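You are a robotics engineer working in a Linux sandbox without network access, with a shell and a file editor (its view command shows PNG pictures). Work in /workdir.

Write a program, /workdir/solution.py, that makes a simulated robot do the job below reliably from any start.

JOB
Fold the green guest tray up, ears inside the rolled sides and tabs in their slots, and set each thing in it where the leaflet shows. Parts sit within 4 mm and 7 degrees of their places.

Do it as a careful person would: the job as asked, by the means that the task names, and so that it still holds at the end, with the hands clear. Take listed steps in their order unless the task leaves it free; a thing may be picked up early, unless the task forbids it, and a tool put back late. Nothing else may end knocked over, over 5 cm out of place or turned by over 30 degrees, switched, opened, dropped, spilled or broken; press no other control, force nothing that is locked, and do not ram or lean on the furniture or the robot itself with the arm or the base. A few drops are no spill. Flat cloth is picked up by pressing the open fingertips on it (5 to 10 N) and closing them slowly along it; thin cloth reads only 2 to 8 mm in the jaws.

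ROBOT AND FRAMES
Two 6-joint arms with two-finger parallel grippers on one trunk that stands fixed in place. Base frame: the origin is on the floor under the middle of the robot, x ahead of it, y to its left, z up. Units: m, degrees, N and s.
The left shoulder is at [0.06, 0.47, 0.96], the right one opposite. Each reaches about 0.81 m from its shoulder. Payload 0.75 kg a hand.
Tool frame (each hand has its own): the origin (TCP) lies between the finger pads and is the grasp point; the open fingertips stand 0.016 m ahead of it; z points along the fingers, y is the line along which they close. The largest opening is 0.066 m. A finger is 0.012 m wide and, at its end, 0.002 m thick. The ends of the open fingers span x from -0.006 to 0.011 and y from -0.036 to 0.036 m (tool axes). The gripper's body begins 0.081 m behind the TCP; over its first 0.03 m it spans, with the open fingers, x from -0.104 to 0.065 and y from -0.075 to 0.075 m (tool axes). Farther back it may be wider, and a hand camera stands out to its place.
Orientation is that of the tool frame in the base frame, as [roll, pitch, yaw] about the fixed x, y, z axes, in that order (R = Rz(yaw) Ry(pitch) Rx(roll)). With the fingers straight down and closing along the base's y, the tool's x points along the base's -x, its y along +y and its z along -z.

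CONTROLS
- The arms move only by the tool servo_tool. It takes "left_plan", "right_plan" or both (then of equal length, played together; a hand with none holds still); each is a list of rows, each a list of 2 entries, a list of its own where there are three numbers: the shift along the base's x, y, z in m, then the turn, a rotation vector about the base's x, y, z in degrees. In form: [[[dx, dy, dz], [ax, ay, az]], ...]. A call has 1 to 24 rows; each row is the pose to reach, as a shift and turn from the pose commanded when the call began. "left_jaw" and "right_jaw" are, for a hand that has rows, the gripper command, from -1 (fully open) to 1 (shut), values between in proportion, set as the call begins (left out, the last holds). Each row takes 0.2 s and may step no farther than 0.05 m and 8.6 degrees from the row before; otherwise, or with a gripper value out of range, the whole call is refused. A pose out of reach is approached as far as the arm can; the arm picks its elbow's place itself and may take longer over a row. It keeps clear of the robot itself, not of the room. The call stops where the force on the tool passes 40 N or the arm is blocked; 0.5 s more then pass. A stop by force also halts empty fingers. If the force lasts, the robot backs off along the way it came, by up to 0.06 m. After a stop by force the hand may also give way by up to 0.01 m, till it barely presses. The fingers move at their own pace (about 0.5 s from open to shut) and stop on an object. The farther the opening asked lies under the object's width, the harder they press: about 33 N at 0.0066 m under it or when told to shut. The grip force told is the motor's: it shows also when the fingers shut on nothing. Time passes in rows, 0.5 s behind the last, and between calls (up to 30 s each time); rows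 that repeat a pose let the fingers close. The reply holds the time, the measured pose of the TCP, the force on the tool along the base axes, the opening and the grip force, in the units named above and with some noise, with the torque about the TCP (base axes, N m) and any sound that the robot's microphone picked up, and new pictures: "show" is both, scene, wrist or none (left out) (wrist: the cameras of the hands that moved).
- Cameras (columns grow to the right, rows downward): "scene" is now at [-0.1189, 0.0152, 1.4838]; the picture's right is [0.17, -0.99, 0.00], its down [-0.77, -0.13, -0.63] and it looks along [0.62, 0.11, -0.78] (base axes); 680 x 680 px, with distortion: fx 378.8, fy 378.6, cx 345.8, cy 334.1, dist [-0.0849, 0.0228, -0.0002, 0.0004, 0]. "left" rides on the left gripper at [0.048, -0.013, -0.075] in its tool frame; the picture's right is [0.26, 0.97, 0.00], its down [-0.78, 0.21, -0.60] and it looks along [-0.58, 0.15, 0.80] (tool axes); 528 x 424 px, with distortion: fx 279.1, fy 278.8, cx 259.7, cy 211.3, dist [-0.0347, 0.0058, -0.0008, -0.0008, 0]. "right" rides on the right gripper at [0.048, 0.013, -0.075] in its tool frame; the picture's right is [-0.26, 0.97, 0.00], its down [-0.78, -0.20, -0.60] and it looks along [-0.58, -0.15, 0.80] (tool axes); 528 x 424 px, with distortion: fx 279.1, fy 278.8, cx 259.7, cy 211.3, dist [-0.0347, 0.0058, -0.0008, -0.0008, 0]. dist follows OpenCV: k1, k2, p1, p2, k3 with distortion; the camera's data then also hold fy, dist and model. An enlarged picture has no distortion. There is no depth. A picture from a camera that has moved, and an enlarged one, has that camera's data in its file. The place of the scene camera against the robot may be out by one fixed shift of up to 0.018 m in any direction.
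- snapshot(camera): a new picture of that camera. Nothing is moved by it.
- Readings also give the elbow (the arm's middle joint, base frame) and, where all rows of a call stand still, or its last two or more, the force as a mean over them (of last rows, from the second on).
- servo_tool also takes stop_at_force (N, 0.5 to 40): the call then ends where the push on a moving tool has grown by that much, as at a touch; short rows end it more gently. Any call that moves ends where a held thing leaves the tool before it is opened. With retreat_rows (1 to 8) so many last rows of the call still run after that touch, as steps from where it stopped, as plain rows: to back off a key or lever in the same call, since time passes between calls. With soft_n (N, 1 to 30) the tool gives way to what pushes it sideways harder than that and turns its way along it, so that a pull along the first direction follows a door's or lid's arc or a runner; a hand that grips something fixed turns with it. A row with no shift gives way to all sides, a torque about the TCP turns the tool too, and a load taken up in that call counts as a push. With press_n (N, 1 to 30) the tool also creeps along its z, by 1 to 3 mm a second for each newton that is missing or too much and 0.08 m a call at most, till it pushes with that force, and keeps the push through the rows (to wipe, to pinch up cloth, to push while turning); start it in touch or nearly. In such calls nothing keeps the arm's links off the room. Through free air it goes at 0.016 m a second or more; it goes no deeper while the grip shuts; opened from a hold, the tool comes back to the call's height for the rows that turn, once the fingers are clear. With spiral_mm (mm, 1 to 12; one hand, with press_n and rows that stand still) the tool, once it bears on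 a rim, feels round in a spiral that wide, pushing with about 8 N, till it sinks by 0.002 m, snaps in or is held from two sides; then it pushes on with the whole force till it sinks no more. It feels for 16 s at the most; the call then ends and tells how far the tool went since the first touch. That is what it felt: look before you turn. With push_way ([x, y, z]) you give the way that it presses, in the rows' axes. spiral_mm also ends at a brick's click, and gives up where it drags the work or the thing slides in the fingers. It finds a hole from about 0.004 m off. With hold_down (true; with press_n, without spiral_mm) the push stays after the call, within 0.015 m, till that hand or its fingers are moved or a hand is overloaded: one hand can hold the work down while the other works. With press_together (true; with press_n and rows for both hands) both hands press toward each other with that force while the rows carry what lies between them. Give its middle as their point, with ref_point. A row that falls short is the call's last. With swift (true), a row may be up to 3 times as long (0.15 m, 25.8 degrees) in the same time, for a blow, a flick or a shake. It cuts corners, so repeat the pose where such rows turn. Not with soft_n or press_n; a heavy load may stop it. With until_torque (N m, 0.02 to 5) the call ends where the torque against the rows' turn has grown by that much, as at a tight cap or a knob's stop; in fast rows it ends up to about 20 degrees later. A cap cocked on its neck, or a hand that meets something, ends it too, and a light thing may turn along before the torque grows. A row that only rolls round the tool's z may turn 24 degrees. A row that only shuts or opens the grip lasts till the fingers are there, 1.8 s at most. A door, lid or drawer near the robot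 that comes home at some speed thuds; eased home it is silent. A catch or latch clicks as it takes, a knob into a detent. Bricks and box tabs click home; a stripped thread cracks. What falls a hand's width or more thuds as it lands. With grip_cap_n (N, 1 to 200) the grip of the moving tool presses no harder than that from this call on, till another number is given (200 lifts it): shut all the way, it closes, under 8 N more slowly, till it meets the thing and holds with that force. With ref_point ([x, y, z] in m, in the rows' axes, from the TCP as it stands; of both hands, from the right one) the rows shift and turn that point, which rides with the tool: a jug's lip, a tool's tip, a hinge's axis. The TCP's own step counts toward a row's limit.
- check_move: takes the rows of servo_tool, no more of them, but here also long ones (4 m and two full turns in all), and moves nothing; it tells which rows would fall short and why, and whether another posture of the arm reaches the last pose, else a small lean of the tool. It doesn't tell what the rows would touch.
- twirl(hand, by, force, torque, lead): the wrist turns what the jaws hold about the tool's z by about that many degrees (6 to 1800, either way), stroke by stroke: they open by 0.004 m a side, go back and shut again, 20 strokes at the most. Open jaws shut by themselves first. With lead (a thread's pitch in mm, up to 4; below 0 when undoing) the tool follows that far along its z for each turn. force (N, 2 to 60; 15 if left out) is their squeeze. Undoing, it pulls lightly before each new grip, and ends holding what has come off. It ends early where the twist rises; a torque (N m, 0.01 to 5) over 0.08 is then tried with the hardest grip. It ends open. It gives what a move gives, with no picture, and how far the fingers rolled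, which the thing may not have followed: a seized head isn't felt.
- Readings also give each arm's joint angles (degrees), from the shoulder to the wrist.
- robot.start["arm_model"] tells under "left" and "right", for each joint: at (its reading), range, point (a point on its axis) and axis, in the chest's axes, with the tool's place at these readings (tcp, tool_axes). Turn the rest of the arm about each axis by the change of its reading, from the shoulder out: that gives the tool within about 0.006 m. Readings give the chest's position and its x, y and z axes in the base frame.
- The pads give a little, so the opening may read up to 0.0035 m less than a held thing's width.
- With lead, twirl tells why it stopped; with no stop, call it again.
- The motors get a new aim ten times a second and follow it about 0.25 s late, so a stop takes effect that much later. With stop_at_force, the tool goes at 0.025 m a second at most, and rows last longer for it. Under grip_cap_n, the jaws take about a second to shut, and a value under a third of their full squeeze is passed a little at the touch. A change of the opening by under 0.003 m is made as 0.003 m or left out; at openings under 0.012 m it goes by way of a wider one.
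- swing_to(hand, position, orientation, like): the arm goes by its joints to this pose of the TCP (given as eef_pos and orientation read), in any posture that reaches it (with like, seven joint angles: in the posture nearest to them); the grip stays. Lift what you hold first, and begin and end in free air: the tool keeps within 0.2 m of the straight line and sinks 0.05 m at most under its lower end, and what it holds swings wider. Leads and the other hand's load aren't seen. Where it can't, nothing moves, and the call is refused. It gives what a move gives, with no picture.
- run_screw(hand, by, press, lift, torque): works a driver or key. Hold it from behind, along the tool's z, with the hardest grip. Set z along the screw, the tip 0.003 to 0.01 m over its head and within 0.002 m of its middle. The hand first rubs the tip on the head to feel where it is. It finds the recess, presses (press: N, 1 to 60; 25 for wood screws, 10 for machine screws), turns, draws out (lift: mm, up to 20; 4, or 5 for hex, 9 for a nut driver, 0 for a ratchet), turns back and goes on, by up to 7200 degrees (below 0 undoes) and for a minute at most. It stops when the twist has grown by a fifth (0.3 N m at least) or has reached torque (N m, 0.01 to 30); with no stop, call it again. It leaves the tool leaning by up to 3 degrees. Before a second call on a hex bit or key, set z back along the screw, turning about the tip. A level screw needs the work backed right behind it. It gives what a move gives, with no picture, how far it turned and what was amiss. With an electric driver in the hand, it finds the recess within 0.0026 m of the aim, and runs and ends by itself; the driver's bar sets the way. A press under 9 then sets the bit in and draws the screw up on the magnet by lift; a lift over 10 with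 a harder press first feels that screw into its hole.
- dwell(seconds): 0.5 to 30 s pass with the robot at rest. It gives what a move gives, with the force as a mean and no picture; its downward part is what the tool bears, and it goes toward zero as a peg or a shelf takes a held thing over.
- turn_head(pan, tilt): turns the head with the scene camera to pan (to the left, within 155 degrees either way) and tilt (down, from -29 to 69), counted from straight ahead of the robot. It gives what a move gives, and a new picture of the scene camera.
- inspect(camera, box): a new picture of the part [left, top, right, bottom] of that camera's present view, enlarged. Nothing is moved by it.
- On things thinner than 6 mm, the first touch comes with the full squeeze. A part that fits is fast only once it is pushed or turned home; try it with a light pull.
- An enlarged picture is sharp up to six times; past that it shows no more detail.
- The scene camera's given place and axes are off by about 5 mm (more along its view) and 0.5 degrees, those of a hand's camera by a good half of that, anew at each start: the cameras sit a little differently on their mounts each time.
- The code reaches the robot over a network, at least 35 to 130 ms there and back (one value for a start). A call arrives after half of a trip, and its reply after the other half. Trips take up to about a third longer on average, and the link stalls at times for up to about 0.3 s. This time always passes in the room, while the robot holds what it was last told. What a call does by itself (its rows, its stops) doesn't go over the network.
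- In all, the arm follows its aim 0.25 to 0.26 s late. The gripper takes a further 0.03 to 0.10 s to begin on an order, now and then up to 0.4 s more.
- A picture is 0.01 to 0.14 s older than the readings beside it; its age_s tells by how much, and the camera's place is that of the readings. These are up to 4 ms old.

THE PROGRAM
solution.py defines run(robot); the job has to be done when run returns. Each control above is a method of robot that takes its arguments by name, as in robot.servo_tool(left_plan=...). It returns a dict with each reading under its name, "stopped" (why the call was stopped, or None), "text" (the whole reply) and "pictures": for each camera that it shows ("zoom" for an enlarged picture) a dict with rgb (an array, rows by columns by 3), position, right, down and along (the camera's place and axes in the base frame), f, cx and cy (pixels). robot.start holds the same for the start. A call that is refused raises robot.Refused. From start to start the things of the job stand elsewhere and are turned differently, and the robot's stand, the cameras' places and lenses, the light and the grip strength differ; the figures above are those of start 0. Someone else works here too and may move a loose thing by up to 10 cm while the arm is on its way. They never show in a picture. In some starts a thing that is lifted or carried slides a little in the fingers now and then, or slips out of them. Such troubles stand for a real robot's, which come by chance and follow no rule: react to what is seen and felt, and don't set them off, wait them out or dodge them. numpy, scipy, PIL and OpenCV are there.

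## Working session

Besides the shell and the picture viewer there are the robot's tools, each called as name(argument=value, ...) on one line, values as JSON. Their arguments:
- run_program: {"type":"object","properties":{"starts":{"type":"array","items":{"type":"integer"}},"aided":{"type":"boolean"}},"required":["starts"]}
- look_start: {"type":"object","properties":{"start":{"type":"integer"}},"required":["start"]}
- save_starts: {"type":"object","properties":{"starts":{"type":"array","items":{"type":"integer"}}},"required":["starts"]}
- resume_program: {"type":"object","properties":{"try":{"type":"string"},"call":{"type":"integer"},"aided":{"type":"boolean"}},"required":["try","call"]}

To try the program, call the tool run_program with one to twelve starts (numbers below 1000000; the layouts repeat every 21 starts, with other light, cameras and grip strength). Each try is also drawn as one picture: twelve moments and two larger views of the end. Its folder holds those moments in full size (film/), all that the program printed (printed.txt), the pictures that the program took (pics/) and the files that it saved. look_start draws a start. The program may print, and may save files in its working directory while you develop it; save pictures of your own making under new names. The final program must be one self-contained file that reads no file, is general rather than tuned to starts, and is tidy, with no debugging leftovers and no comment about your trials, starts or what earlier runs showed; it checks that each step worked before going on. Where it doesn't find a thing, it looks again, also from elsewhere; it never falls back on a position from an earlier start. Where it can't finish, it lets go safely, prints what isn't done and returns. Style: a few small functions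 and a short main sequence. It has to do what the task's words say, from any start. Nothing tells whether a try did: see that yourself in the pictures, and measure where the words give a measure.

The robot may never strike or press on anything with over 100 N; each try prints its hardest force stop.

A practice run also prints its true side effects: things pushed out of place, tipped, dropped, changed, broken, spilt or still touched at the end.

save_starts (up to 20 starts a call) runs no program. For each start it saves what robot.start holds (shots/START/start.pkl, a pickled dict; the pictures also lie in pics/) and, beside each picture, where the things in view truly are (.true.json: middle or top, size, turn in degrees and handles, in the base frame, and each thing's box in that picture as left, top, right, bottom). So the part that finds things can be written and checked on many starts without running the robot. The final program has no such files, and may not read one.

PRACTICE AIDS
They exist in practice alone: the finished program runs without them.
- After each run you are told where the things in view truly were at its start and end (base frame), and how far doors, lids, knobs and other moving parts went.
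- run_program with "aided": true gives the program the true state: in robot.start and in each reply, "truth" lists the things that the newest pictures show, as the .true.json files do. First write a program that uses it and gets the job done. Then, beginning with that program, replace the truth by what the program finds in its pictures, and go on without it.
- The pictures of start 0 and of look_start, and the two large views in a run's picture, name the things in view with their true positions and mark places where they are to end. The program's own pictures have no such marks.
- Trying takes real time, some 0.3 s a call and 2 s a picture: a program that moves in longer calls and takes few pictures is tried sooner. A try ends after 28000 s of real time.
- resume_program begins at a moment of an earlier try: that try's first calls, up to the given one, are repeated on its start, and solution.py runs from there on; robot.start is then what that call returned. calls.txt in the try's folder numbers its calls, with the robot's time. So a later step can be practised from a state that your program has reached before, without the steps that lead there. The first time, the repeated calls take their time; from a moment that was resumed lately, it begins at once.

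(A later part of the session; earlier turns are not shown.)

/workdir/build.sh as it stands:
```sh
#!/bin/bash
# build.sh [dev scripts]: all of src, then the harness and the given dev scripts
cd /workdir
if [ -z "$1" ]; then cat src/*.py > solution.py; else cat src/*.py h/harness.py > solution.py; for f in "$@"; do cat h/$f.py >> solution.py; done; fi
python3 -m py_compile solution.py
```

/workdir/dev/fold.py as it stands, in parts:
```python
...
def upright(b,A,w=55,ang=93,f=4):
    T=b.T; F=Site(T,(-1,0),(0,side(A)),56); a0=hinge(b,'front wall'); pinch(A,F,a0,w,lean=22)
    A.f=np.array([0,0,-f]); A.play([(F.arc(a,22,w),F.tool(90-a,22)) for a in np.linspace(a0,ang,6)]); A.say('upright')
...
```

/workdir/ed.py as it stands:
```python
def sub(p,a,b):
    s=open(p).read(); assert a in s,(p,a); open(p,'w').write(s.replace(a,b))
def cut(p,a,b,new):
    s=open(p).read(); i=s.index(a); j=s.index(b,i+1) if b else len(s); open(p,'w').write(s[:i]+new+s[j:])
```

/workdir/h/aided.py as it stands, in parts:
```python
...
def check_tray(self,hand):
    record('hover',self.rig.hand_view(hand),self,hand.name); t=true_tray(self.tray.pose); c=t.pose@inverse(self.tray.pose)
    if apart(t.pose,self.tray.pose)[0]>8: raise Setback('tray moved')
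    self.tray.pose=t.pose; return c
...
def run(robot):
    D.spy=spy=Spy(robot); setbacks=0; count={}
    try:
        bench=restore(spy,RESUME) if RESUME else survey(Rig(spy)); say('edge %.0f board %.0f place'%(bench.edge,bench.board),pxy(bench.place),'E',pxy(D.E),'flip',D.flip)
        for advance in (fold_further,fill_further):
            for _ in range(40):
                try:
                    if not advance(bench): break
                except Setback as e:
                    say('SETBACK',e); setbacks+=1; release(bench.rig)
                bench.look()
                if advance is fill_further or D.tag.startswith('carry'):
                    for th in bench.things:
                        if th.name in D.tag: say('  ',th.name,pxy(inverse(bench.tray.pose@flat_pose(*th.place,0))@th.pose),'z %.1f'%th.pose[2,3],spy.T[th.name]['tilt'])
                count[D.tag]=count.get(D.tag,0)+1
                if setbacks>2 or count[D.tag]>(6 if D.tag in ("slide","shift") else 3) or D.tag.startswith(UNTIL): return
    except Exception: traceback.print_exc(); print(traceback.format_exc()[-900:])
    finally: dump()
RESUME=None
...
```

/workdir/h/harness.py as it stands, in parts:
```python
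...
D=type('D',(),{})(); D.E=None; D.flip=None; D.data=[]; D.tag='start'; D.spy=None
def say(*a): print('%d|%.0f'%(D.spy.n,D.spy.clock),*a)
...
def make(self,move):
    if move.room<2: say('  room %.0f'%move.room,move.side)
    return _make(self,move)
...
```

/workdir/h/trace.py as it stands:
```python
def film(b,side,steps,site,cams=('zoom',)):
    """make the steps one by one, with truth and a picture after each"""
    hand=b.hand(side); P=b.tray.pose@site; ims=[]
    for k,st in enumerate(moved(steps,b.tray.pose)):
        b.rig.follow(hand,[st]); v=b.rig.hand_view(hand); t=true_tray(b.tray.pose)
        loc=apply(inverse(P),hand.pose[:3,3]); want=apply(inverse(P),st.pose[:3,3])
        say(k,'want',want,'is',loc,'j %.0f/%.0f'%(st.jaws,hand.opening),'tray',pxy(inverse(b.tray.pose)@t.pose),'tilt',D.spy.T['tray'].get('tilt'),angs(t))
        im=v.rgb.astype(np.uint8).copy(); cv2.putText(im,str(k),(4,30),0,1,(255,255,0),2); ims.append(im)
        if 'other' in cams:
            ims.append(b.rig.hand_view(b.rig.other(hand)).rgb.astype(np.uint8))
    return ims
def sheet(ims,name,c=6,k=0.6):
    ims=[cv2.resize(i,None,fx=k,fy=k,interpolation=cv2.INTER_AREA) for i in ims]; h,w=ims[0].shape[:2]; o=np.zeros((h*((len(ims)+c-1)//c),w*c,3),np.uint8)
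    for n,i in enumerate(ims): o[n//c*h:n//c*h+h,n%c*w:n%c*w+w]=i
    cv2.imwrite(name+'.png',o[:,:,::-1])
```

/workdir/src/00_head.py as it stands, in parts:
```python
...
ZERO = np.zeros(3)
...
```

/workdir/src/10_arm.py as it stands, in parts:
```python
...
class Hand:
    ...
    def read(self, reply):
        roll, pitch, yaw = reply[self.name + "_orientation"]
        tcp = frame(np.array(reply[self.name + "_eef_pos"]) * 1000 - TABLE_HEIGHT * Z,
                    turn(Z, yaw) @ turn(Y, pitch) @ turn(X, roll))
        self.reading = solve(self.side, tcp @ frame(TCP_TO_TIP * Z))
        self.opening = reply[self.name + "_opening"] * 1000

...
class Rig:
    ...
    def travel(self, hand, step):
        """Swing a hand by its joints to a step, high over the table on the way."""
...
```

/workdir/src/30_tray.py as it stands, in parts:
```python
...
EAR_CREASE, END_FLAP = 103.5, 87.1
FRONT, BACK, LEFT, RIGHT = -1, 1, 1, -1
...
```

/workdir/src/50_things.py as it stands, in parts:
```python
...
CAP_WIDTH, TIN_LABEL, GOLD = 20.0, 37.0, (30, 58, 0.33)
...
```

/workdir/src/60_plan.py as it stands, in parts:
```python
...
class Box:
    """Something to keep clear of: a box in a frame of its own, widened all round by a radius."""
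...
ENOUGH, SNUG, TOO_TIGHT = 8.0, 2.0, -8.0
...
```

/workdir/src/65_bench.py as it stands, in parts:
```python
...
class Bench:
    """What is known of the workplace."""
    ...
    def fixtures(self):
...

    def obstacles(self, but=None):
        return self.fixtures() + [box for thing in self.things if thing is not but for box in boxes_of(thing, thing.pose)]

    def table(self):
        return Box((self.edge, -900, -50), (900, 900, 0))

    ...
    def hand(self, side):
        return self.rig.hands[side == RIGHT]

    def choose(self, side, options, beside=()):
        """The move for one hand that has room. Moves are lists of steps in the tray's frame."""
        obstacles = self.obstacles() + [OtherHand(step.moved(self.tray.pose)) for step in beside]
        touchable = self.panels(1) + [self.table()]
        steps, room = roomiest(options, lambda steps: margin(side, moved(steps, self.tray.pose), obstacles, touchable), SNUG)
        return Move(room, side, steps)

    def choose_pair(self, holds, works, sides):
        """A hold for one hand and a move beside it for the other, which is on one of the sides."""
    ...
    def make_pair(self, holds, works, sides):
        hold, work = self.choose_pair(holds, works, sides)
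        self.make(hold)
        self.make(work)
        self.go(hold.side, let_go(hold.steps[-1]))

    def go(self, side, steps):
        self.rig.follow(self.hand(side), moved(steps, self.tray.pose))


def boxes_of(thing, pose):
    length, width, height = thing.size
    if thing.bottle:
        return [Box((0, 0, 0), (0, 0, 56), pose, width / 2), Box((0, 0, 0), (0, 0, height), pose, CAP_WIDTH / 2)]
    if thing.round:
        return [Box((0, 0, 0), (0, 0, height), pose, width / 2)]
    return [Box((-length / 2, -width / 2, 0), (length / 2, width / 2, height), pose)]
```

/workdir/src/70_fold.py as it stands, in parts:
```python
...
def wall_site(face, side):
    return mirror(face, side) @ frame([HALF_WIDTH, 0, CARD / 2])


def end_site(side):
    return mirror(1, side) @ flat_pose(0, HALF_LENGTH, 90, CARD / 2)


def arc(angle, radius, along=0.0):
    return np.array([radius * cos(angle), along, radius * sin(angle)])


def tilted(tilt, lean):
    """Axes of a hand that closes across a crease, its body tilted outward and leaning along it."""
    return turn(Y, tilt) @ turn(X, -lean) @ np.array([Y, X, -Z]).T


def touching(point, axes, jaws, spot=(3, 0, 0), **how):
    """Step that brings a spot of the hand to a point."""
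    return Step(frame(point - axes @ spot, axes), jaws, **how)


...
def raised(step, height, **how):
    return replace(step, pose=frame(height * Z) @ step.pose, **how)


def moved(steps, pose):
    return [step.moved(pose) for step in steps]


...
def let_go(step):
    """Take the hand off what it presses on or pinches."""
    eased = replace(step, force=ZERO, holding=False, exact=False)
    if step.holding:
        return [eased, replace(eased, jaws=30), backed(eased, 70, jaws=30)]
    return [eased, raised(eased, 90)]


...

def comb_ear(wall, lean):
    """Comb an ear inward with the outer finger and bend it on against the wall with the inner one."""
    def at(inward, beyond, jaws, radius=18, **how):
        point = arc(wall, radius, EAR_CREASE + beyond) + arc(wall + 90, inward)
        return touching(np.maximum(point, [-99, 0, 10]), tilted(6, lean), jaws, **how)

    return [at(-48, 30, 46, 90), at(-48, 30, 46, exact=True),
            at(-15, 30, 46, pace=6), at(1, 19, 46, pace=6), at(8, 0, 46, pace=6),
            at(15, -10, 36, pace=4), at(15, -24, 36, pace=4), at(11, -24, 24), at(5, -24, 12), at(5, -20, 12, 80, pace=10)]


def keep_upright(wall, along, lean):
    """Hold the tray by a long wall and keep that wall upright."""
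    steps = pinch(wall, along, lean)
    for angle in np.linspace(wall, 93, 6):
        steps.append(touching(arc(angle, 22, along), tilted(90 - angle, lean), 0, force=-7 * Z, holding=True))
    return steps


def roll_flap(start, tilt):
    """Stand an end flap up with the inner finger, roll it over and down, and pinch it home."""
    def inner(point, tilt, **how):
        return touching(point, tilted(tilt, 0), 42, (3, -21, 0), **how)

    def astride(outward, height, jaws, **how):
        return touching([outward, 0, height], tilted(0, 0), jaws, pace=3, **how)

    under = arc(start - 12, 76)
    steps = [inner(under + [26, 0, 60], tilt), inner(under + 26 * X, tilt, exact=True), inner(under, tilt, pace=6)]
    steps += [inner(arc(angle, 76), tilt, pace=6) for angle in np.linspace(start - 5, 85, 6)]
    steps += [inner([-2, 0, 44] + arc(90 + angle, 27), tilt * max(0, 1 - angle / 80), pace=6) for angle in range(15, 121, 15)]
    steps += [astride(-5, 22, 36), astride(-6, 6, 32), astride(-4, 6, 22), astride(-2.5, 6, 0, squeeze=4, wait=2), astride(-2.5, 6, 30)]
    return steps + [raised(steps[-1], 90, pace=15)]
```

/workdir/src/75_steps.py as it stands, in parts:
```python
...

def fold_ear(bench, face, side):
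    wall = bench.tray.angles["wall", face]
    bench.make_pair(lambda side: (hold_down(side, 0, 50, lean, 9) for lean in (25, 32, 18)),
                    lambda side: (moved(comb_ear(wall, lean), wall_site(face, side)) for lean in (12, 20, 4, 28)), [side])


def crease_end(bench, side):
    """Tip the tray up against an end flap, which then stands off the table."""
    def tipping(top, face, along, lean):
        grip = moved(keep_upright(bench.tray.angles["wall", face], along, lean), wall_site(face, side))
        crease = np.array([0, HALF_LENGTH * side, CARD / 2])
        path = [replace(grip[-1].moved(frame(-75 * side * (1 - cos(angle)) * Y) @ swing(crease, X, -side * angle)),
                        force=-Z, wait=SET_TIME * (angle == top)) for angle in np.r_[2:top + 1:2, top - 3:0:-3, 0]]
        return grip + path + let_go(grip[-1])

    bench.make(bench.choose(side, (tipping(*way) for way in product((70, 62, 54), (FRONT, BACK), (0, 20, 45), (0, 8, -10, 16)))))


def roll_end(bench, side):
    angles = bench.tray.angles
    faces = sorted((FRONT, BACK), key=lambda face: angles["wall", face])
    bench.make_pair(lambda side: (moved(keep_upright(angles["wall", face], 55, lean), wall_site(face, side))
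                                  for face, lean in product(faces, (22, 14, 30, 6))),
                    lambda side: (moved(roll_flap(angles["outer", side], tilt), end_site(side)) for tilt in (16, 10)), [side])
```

View /workdir/runs/059_start2/ear.png

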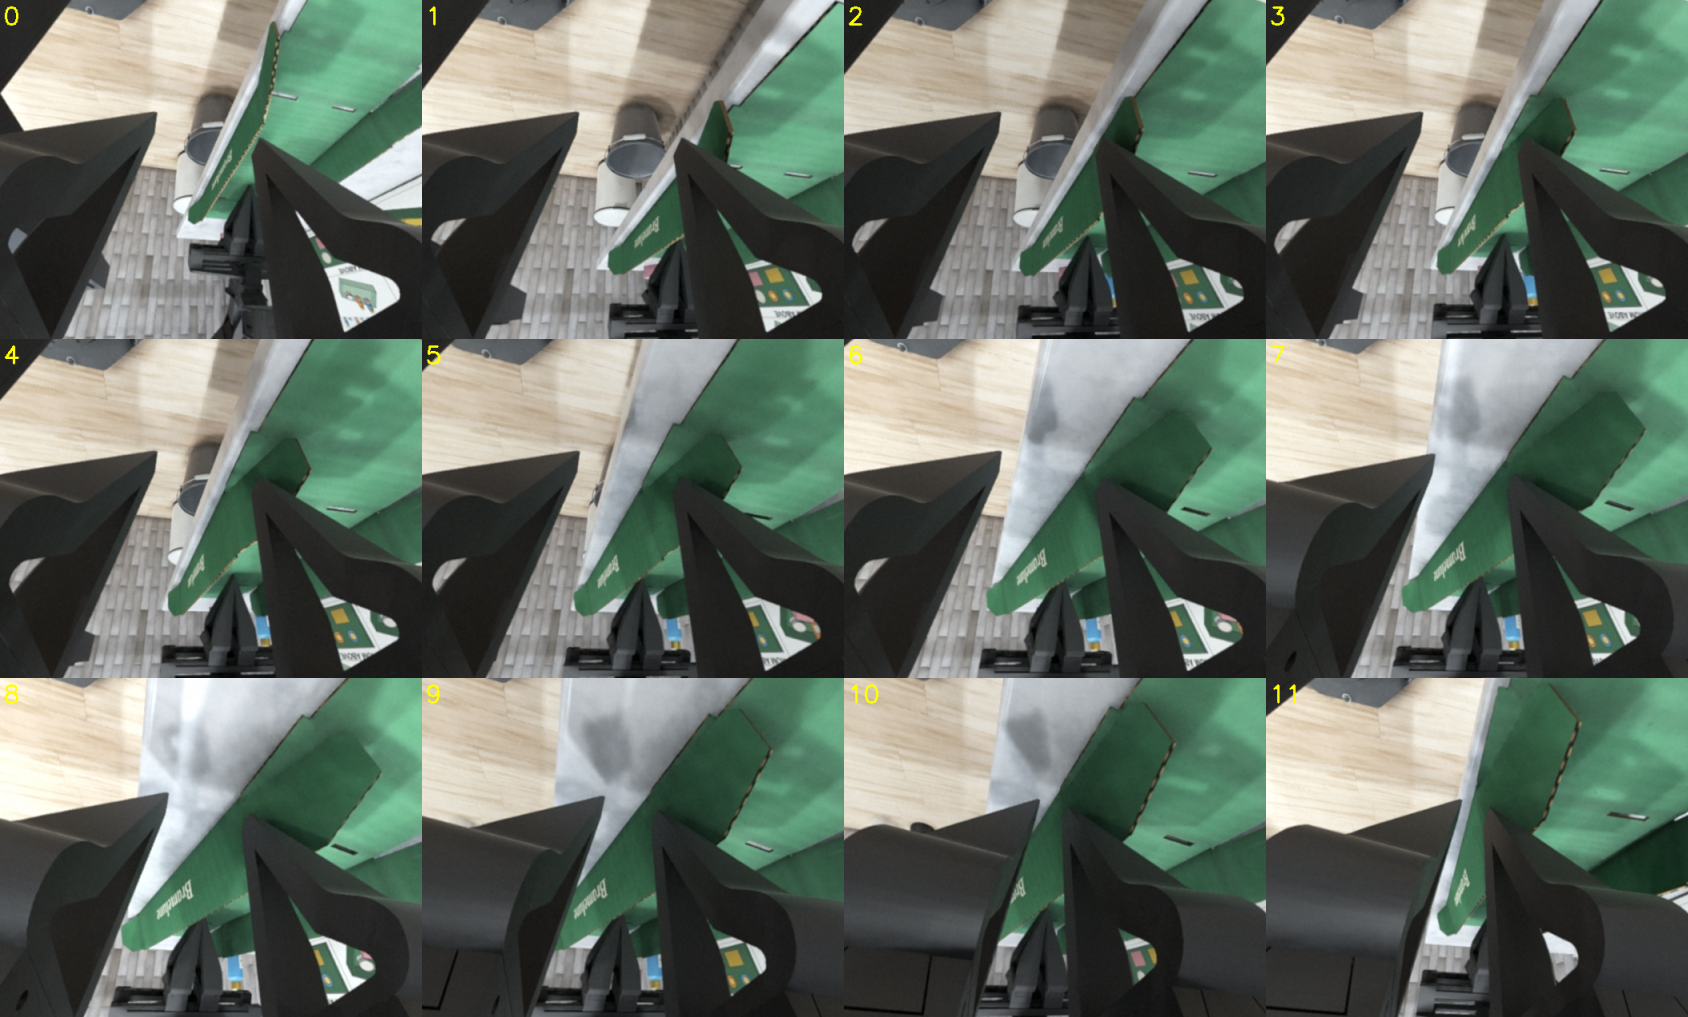

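```bash
cd /workdir && python3 - <<'E'
exec(open('/workdir/ed.py').read())
p='src/70_fold.py'
cut(p,"def comb_ear(","def keep_upright(",'''def comb_ear(lean):
    """Comb the ear of an upright wall inward with the inner finger, and bend it on against the wall."""
    def at(inward, beyond, jaws, height=18, **how):
        return touching([-inward, EAR_CREASE + beyond, height], tilted(6, lean), jaws, **how)

    return [at(-48, 30, 46, 90), at(-48, 30, 46, exact=True),
            at(-15, 30, 46, pace=6), at(1, 19, 46, pace=6), at(8, 0, 46, pace=6),
            at(15, -10, 36, pace=4), at(15, -24, 36, pace=4), at(11, -24, 24), at(5, -24, 12), at(7, -20, 22), at(7, -20, 22, 90, pace=10)]


''')
sub(p,"np.linspace(wall, 93, 6)","np.linspace(wall, 90, 4)")
cut(p,"def roll_flap(",None,'''def roll_flap(start, tilt):
    """Stand an end flap up with the inner finger, roll it over and down, and pinch it home."""
    def inner(point, tilt, jaws=42, depth=0, pace=6, **how):
        return touching(point, tilted(tilt, 0), jaws, (3, -jaws / 2 - depth / 2, -depth), pace=pace, **how)

    def astride(outward, height, jaws, **how):
        return touching([outward, 0, height], tilted(0, 0), jaws, pace=3, **how)

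    edge = arc(start, END_FLAP)
    steps = [inner(edge + [9, 0, 60], tilt, 0, 12, 20), inner(edge + 9 * X, tilt, 0, 12, 20, exact=True)]
    for part in np.linspace(0, 1, 9):
        angle, late = start + part * (80 - start), max(2 * part - 1, 0)
        steps.append(inner(arc(angle, END_FLAP - 11 * late), tilt, 42 * late, 12 * (1 - late), force=arc(angle + 120, 1 - late / 2)))
    steps += [inner([-2, 0, 44] + arc(90 + angle, 27), tilt * max(0, 1 - angle / 80), force=arc(180 + angle, 1))
              for angle in range(0, 121, 15)]
    steps += [astride(-5, 22, 36), astride(-6, 6, 32), astride(-4, 6, 22), astride(-2.5, 6, 0, squeeze=4, wait=2), astride(-2.5, 6, 30)]
    return steps + [raised(steps[-1], 90, pace=15)]


''')
p='src/75_steps.py'
cut(p,"def fold_ear(","def crease_end(",'''def wall_holds(bench, faces):
    """For either hand, the ways to keep one of these long walls upright."""
    return lambda side: (moved(keep_upright(bench.tray.angles["wall", face], along, lean), wall_site(face, side))
                         for face, along, lean in product(faces, (55, 75), (22, 14, 30, 6)))


def fold_ear(bench, face, side):
    bench.make_pair(wall_holds(bench, [face]),
                    lambda side: (moved(comb_ear(lean), wall_site(face, side)) for lean in (12, 20, 4, 28)), [side])


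''')
cut(p,"def roll_end(",None,'''def roll_end(bench, side):
    angles = bench.tray.angles
    bench.make_pair(wall_holds(bench, sorted((FRONT, BACK), key=lambda face: angles["wall", face])),
                    lambda side: (moved(roll_flap(angles["outer", side], tilt), end_site(side)) for tilt in (26, 18, 10)), [side])


''')
p='src/65_bench.py'
cut(p,"    def obstacles(","    def table(",'''    def obstacles(self, but=None, padding=0):
        return self.fixtures() + [box for thing in self.things if thing is not but for box in boxes_of(thing, padding)]

''')
sub(p,"obstacles = self.obstacles() + [Other","obstacles = self.obstacles(padding=-TOO_TIGHT) + [Other")
cut(p,"def boxes_of(",None,'''def boxes_of(thing, padding):
    length, width, height = thing.size
    if not thing.round:
        return [Box((-length / 2, -width / 2, 0), (length / 2, width / 2, height + padding), thing.pose, padding)]
    drums = [(width, 56), (CAP_WIDTH, height)] if thing.bottle else [(width, height)]
    return [Box(ZERO, (0, 0, top + padding), thing.pose, across / 2 + padding) for across, top in drums]


''')
E
printf "RESUME='/workdir/runs/058_start2/ck163.pkl'\nUNTIL='crease_end -1'\n" > h/r.py; ./build.sh aided r; cat t33.py
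```

```text
exec(open('dv.py').read())
LOG=[]
_choose=Bench.choose
def choose(self,side,options,beside=()):
    options=list(options); m=_choose(self,side,options,beside); m.k=[x is m.steps for x in options].index(True); m.beside=beside; return m
def make(self,m):
    obs=self.obstacles()+[OtherHand(st.moved(self.tray.pose)) for st in m.beside]
    LOG.append('LR'[m.side<0]+str(m.k)+('/'+why(m.side,moved(m.steps,self.tray.pose),obs,self.panels(1)+[self.table()]) if m.room<2 else ''))
Bench.choose,Bench.make=choose,make
def carry(b,t,plan): LOG.append('%s(%d,%d)r%d'%(t.name.split()[-1][:4],plan.goal[0,3]-b.edge,plan.goal[1,3],plan.room)); t.pose=plan.goal
def one(s):
    b=true_bench(s); b.place=folding_place(b); A=b.tray.angles; out='%d e%d y%d'%(s,b.edge,b.place[1,3]); t0=time.time()
    def wrapf(n,f,eff):
        def g(b,*a): LOG.append('|'+n); f(b,*a); eff(*a)
        return g
    G=globals()
    if 'orig' not in G: G['orig']={n:G[n] for n in 'slide shift fold_front_wall crease_back_wall fold_back_wall fold_ear crease_end raise_end roll_end'.split()}
    def setp(g): b.tray.pose=g
    for n,sh,eff in (('slide','S',setp),('shift','M',setp),('fold_front_wall','F',lambda:A.update({('wall',-1):73})),('crease_back_wall','CB',lambda:A.update({('wall',1):17})),('fold_back_wall','B',lambda:A.update({('wall',1):73})),
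        ('fold_ear','E',lambda f,s:A.update({('ear',f,s):86})),('crease_end','CE',lambda s:A.update({('outer',s):22})),('raise_end','R',lambda s:A.update({('outer',s):40})),('roll_end','L',lambda s:A.update({('outer',s):90,('top',s):90,('inner',s):90,('wall',1):88,('wall',-1):88}))):
        G[n]=wrapf(sh,orig[n],eff)
    LOG.clear()
    try:
        for _ in range(30):
            if not fold_further(b): break
        if FILL:
            LOG.append('\n     ')
            for _ in range(12):
                if not fill_further(b): break
    except Setback as e: LOG.append('SETBACK '+str(e))
    return out+' '+' '.join(LOG)+' %.0fs'%(time.time()-t0)
FILL=len(sys.argv)>2
from multiprocessing import Pool
with Pool(2) as p:
    for o in p.imap(one,eval(sys.argv[1])): print(o,flush=True)
```

resume_program(try="058_start2", call=163, aided=true)

```text
start 2: the program ran to its end; ended at 667 s after 120 calls; force stops 0; side effects: none; picture: runs/060_start2/film.png
truly, at the start (base frame, m): green guest tray middle [0.465, -0.042, 0.741], turned -83.0 degrees; mouthwash middle [0.572, -0.307, 0.776], turned 107.0 degrees; hand lotion middle [0.568, 0.231, 0.776], turned -153.0 degrees; guest soap middle [0.426, 0.232, 0.751], turned 4.0 degrees; cotton pad box middle [0.477, -0.285, 0.752], turned 148.0 degrees; lip balm tin middle [0.505, 0.22, 0.75], turned -16.0 degrees; green guest tray left front ear middle [0.374, 0.075, 0.741], turned to -0.0 degrees (shut 90.0, open 0.0); green guest tray left wall top middle [0.446, 0.107, 0.741], turned to -0.0 degrees (shut 90.0, open 0.0); green guest tray left inner wall middle [0.443, 0.13, 0.741], turned to -0.0 degrees (shut 90.0, open 0.0); green guest tray left outer wall middle [0.449, 0.084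, 0.741], turned to 0.0 degrees (shut 90.0, open 0.0); green guest tray right front ear middle [0.406, -0.178, 0.741], turned to 0.0 degrees (shut 90.0, open 0.0); green guest tray front wall middle [0.388, -0.052, 0.741], turned to -0.0 degrees (shut 90.0, open 0.0); green guest tray left back ear middle [0.523, 0.094, 0.741], turned to 0.0 degrees (shut 90.0, open 0.0); green guest tray right outer wall middle [0.481, -0.168, 0.741], turned to 0.0 degrees (shut 90.0, open 0.0); green guest tray right wall top middle [0.484, -0.191, 0.741], turned to -0.0 degrees (shut 90.0, open 0.0); green guest tray right inner wall middle [0.487, -0.214, 0.741], turned to -0.0 degrees (shut 90.0, open 0.0)
truly, at the end (base frame, m): green guest tray middle [0.417, -0.002, 0.741], turned -88.0 degrees; mouthwash middle [0.572, -0.307, 0.776], turned 107.0 degrees; hand lotion middle [0.568, 0.231, 0.776], turned -153.0 degrees; guest soap middle [0.426, 0.232, 0.751], turned 4.0 degrees; cotton pad box middle [0.477, -0.285, 0.752], turned 148.0 degrees; lip balm tin middle [0.505, 0.22, 0.75], turned -16.0 degrees; large flush button middle [0.422, 0.465, 0.761], turned -90.0 degrees; small flush button middle [0.422, 0.392, 0.761], turned -90.0 degrees; small trim ring middle [0.422, 0.319, 0.754], turned -90.0 degrees; cover plate middle [0.546, 0.381, 0.767], turned -90.0 degrees; back plate middle [0.522, 0.615, 0.769], turned -90.0 degrees; flush plate board middle [0.552, 0.605, 0.749], turned -90.0 degrees; green guest tray left inner wall middle [0.41, 0.158, 0.78], turned to 0.7 degrees (shut 90.0, open 0.0); green guest tray right inner wall middle [0.424, -0.161, 0.782], turned to 0.7 degrees (shut 90.0, open 0.0); flush plate leaflet middle [0.684, 0.545, 0.897],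 turned -90.0 degrees; green guest tray left wall top middle [0.411, 0.14, 0.766], turned to 1.2 degrees (shut 90.0, open 0.0)
truly, parts that move: green guest tray left front ear turns from 90 (shut) to 0 (open) degrees: -0 at the start, -14.2 to 163.3 on the way, 87.1 at the end; green guest tray left wall top turns from 90 (shut) to 0 (open) degrees: -0 at the start, -0 to 1.6 on the way, 1.2 at the end; green guest tray left inner wall turns from 90 (shut) to 0 (open) degrees: -0 at the start, -0 to 0.7 on the way, 0.7 at the end; green guest tray left outer wall turns from 90 (shut) to 0 (open) degrees: 0 at the start, -0.2 to 64.5 on the way, 34.5 at the end; green guest tray right front ear turns from 90 (shut) to 0 (open) degrees: 0 at the start, -14.2 to 165 on the way, 87.7 at the end; green guest tray front wall turns from 90 (shut) to 0 (open) degrees: -0 at the start, -0 to 90.7 on the way, 89.4 at the end; green guest tray left back ear turns from 90 (shut) to 0 (open) degrees: 0 at the start, -9.9 to 162 on the way, 82.8 at the end; green guest tray right outer wall turns from 90 (shut) to 0 (open) degrees: 0 at the start, 0 to 68.9 on the way, 37.2 at the end
163|0 edge 353 board 277 place (418.8 0.0 0.0) E (2.5 -3.5 0.6) flip None
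163|0 > fold_ear -1 1
184|427 tray (419.4 3.0 1.6) 89 87 87 -14 -10 -10 -0 -0 -0 1 -0 -0
184|427 > fold_ear 1 1
191|443   room 2 1
207|477 tray (420.4 -0.0 3.6) 89 88 87 -14 84 -10 -0 0 0 1 0 -0
207|477 > fold_ear -1 -1
230|526 tray (420.5 -1.0 3.6) 89 87 87 89 83 -10 1 0 0 1 0 -0
230|526 > fold_ear 1 -1
251|572 tray (417.4 0.9 2.6) 89 88 87 89 83 87 1 0 0 0 0 -0
251|572 > crease_end 1
267|620 tray (417.5 -1.1 2.6) 89 85 87 89 83 87 35 1 1 1 0 -0
267|620 > crease_end -1
283|667 tray (419.5 -1.0 2.6) 89 85 87 88 83 86 34 1 1 37 1 1
```

```bash
cd /workdir && cat >> h/trace.py <<'E'
def make_pair(self,holds,works,sides):
    hold,work=self.choose_pair(holds,works,sides); self.make(hold)
    if D.tag.startswith(FILM):
        say('room',work.room); self.rig.travel(self.hand(work.side),work.steps[0].moved(self.tray.pose)); self.check_tray(self.hand(work.side))
        self.go(work.side,work.steps[:SKIP]); sheet(film(self,work.side,work.steps[SKIP:],end_site(work.side)),'film%d'%D.spy.n)
    else: self.make(work)
    self.go(hold.side,let_go(hold.steps[-1]))
Bench.make_pair=make_pair
E
sed -i 's/    finally: dump()/    finally: dump(); checkpoint(bench)/' h/aided.py
printf "RESUME='/workdir/runs/060_start2/ck267.pkl'\nUNTIL='roll_end'\nFILM='roll'\nSKIP=1\n" > h/r.py; ./build.sh aided r trace
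```

```text
(no output)
```

resume_program(try="060_start2", call=267, aided=true)

```text
start 2: the program ran to its end; ended at 739 s after 85 calls; force stops 0; side effects: none; picture: runs/061_start2/film.png
truly, at the start (base frame, m): green guest tray middle [0.465, -0.042, 0.741], turned -83.0 degrees; mouthwash middle [0.572, -0.307, 0.776], turned 107.0 degrees; hand lotion middle [0.568, 0.231, 0.776], turned -153.0 degrees; guest soap middle [0.426, 0.232, 0.751], turned 4.0 degrees; cotton pad box middle [0.477, -0.285, 0.752], turned 148.0 degrees; lip balm tin middle [0.505, 0.22, 0.75], turned -16.0 degrees; green guest tray left front ear middle [0.374, 0.075, 0.741], turned to -0.0 degrees (shut 90.0, open 0.0); green guest tray left wall top middle [0.446, 0.107, 0.741], turned to -0.0 degrees (shut 90.0, open 0.0); green guest tray left inner wall middle [0.443, 0.13, 0.741], turned to -0.0 degrees (shut 90.0, open 0.0); green guest tray left outer wall middle [0.449, 0.084, 0.741], turned to 0.0 degrees (shut 90.0, open 0.0); green guest tray right front ear middle [0.406, -0.178, 0.741], turned to 0.0 degrees (shut 90.0, open 0.0); green guest tray front wall middle [0.388, -0.052, 0.741], turned to -0.0 degrees (shut 90.0, open 0.0); green guest tray left back ear middle [0.523, 0.094, 0.741], turned to 0.0 degrees (shut 90.0, open 0.0); green guest tray right outer wall middle [0.481, -0.168, 0.741], turned to 0.0 degrees (shut 90.0, open 0.0); green guest tray right wall top middle [0.484, -0.191, 0.741], turned to -0.0 degrees (shut 90.0, open 0.0); green guest tray right inner wall middle [0.487, -0.214, 0.741], turned to -0.0 degrees (shut 90.0, open 0.0)
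truly, at the end (base frame, m): green guest tray middle [0.422, -0.001, 0.741], turned -85.0 degrees; mouthwash middle [0.572, -0.307, 0.776], turned 107.0 degrees; hand lotion middle [0.568, 0.231, 0.776], turned -153.0 degrees; guest soap middle [0.426, 0.232, 0.751], turned 4.0 degrees; cotton pad box middle [0.477, -0.285, 0.752], turned 148.0 degrees; lip balm tin middle [0.505, 0.22, 0.75], turned -16.0 degrees; large flush button middle [0.422, 0.465, 0.761], turned -90.0 degrees; small flush button middle [0.422, 0.392, 0.761], turned -90.0 degrees; small trim ring middle [0.422, 0.319, 0.754], turned -90.0 degrees; cover plate middle [0.546, 0.381, 0.767], turned -90.0 degrees; back plate middle [0.522, 0.615, 0.769], turned -90.0 degrees; flush plate board middle [0.552, 0.605, 0.749], turned -90.0 degrees; green guest tray right inner wall middle [0.434, -0.16, 0.783], turned to 0.9 degrees (shut 90.0, open 0.0); flush plate leaflet middle [0.684, 0.545, 0.897], turned -90.0 degrees; green guest tray left wall top middle [0.411, 0.13, 0.776], turned to 58.6 degrees (shut 90.0, open 0.0); green guest tray right wall top middle [0.433, -0.142, 0.768], turned to 1.1 degrees (shut 90.0, open 0.0)
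truly, parts that move: green guest tray left front ear turns from 90 (shut) to 0 (open) degrees: -0 at the start, -14.2 to 163.3 on the way, 87.1 at the end; green guest tray left wall top turns from 90 (shut) to 0 (open) degrees: -0 at the start, -0 to 101.3 on the way, 58.6 at the end; green guest tray left inner wall turns from 90 (shut) to 0 (open) degrees: -0 at the start, -0 to 60.8 on the way, 32.8 at the end; green guest tray left outer wall turns from 90 (shut) to 0 (open) degrees: 0 at the start, -0.2 to 90.6 on the way, 50.8 at the end; green guest tray right front ear turns from 90 (shut) to 0 (open) degrees: 0 at the start, -14.2 to 165 on the way, 87.6 at the end; green guest tray front wall turns from 90 (shut) to 0 (open) degrees: -0 at the start, -0 to 90.8 on the way, 88.9 at the end; green guest tray left back ear turns from 90 (shut) to 0 (open) degrees: 0 at the start, -9.9 to 162 on the way, 85.4 at the end; green guest tray right outer wall turns from 90 (shut) to 0 (open) degrees: 0 at the start, 0 to 69.5 on the way, 37.3 at the end
8|699 5 want [47.3 -3.  59.8] is [43.6 -1.9 62. ] j 0/0 tray (0.9 -2.1 -0.0) tilt 0 89 90 87 88 88 86 56 4 4 38 1 1
310|700 6 want [43.2 -3.  62.8] is [38.9 -2.5 64.6] j 10/10 tray (0.9 -2.1 -0.0) tilt 0 89 90 88 88 88 86 62 5 5 38 1 1
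312|701 7 want [39.2 -3.  64.7] is [37.3 -2.1 66.2] j 21/21 tray (0.9 -2.1 -0.0) tilt 0 89 90 88 88 88 86 66 6 5 38 1 1
314|702 8 want [35.5 -3.  65.7] is [34.  -2.  67.5] j 32/32 tray (0.9 -2.1 -0.0) tilt 0 89 90 88 88 89 86 72 6 5 38 1 1
316|703 9 want [32.1 -3.  65.7] is [30.8 -2.4 67. ] j 42/42 tray (0.9 -2.1 -0.0) tilt 0 89 90 89 88 89 86 78 6 5 38 1 1
318|705 10 want [16.9 -3.  61.8] is [13.7 -1.  64.3] j 42/42 tray (0.9 -2.1 -0.0) tilt 0 89 90 90 88 90 86 91 6 5 38 1 1
320|706 11 want [10.6 -3.  62.5] is [ 9.3 -1.3 64.6] j 42/42 tray (0.9 -2.1 -0.0) tilt 0 89 90 90 88 90 86 91 12 10 38 1 1
322|708 12 want [ 4.7 -3.  61.5] is [ 3.7 -1.4 63.3] j 42/42 tray (0.9 -2.1 -0.0) tilt 0 89 90 90 88 90 86 91 21 13 38 1 1
324|708 13 want [-0.5 -3.  59. ] is [-1.6 -1.7 60.7] j 42/42 tray (0.9 -2.1 -0.0) tilt 0 89 90 90 88 90 86 91 34 13 38 1 1
326|710 14 want [-4.5 -3.  55.1] is [-5.4 -1.6 57.4] j 42/42 tray (0.9 -2.1 -0.0) tilt 0 89 90 90 88 90 86 91 47 13 38 1 1
328|711 15 want [-7.1 -3.  50.4] is [-8.5 -1.8 52.9] j 42/42 tray (0.9 -2.1 -0.0) tilt 0 89 90 90 88 90 86 91 60 13 38 1 1
330|712 16 want [-8. -3. 44.] is [-8.8 -2.1 46.4] j 42/42 tray (0.9 -2.1 -0.0) tilt 0 89 90 89 88 90 86 89 76 12 38 1 1
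332|713 17 want [-7.1 -3.  37. ] is [-7.1 -2.5 37.6] j 42/42 tray (0.9 -2.1 -0.0) tilt 0 89 90 89 88 89 86 87 97 11 38 1 1
334|714 18 want [-4.4 -3.  30.5] is [-5.1 -2.5 32.6] j 42/42 tray (0.9 -2.1 -0.0) tilt 0 89 90 89 88 89 86 87 94 26 38 1 1
336|716 19 want [-5. -3. 22.] is [-8.4 -3.9 25.3] j 36/36 tray (0.9 -2.1 -0.0) tilt 0 89 90 89 88 89 86 88 101 31 38 1 1
338|718 20 want [-6. -3.  6.] is [-10.3  -5.    9. ] j 32/32 tray (0.9 -2.1 -0.0) tilt 0 89 90 89 88 90 86 89 101 50 38 1 1
340|719 21 want [-4. -3.  6.] is [-7.4 -2.4  8.7] j 22/23 tray (0.9 -2.1 -0.0) tilt 0 89 90 89 88 90 86 89 101 60 38 1 1
343|723 22 want [-2.5 -3.   6. ] is [-7.8 -1.2  8.9] j 0/18 tray (-1.1 -0.9 -0.0) tilt 0 89 90 89 88 90 87 89 100 61 38 1 1
345|724 23 want [-2.5 -3.   6. ] is [-2.9 -1.   5.9] j 30/30 tray (-1.1 -0.9 -0.0) tilt 0 89 90 89 88 90 87 89 101 60 38 1 1
347|726 24 want [-2.5 -3.  96. ] is [-0.9 -4.  98.9] j 30/30 tray (-1.1 -0.9 -0.0) tilt 0 89 90 87 88 87 87 51 59 33 38 1 1
352|739 tray (424.4 0.0 5.6) 89 88 87 88 85 87 51 59 33 37 1 1
```

```bash
cd /workdir && head -16 runs/061_start2/printed.txt; ls runs/061_start2
```

```text
267|0 edge 353 board 277 place (418.8 0.0 0.0) E (2.5 -3.5 0.6) flip None
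267|0 > crease_end -1
285|669 tray (419.4 -0.0 3.6) 89 85 87 88 83 86 34 1 1 38 1 1
285|669 > roll_end 1
292|684 room 2.3165023371433424
298|693 0 want [80.9 -3.  35.9] is [80.9 -3.  35.4] j 0/0 tray (0.0 0.0 -0.0) tilt 0 89 90 87 88 86 86 34 1 1 38 1 1
300|694 1 want [71.9 -3.  35.9] is [71.6 -2.5 36.5] j 0/0 tray (0.9 -1.1 -0.0) tilt 0 89 90 87 88 86 86 34 1 1 38 1 1
302|695 2 want [66.7 -3.  42.8] is [63.4 -3.1 46.1] j 0/0 tray (0.9 -2.1 -0.0) tilt 0 89 90 87 88 87 86 42 1 1 38 1 1
304|696 3 want [60.8 -3.  49.1] is [57.9 -2.3 51.9] j 0/0 tray (0.9 -2.1 -0.0) tilt 0 89 90 87 88 87 86 46 2 2 38 1 1
306|698 4 want [54.3 -3.  54.8] is [50.5 -2.4 57.4] j 0/0 tray (0.9 -2.1 -0.0) tilt 0 89 90 87 88 87 86 51 3 3 38 1 1
308|699 5 want [47.3 -3.  59.8] is [43.6 -1.9 62. ] j 0/0 tray (0.9 -2.1 -0.0) tilt 0 89 90 87 88 88 86 56 4 4 38 1 1
310|700 6 want [43.2 -3.  62.8] is [38.9 -2.5 64.6] j 10/10 tray (0.9 -2.1 -0.0) tilt 0 89 90 88 88 88 86 62 5 5 38 1 1
312|701 7 want [39.2 -3.  64.7] is [37.3 -2.1 66.2] j 21/21 tray (0.9 -2.1 -0.0) tilt 0 89 90 88 88 88 86 66 6 5 38 1 1
314|702 8 want [35.5 -3.  65.7] is [34.  -2.  67.5] j 32/32 tray (0.9 -2.1 -0.0) tilt 0 89 90 88 88 89 86 72 6 5 38 1 1
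316|703 9 want [32.1 -3.  65.7] is [30.8 -2.4 67. ] j 42/42 tray (0.9 -2.1 -0.0) tilt 0 89 90 89 88 89 86 78 6 5 38 1 1
318|705 10 want [16.9 -3.  61.8] is [13.7 -1.  64.3] j 42/42 tray (0.9 -2.1 -0.0) tilt 0 89 90 90 88 90 86 91 6 5 38 1 1
calls.txt
ck267.pkl
ck285.pkl
ck352.pkl
data.pkl
film
film.png
film347.png
pics
printed.txt
settles.pkl
solution.py
```

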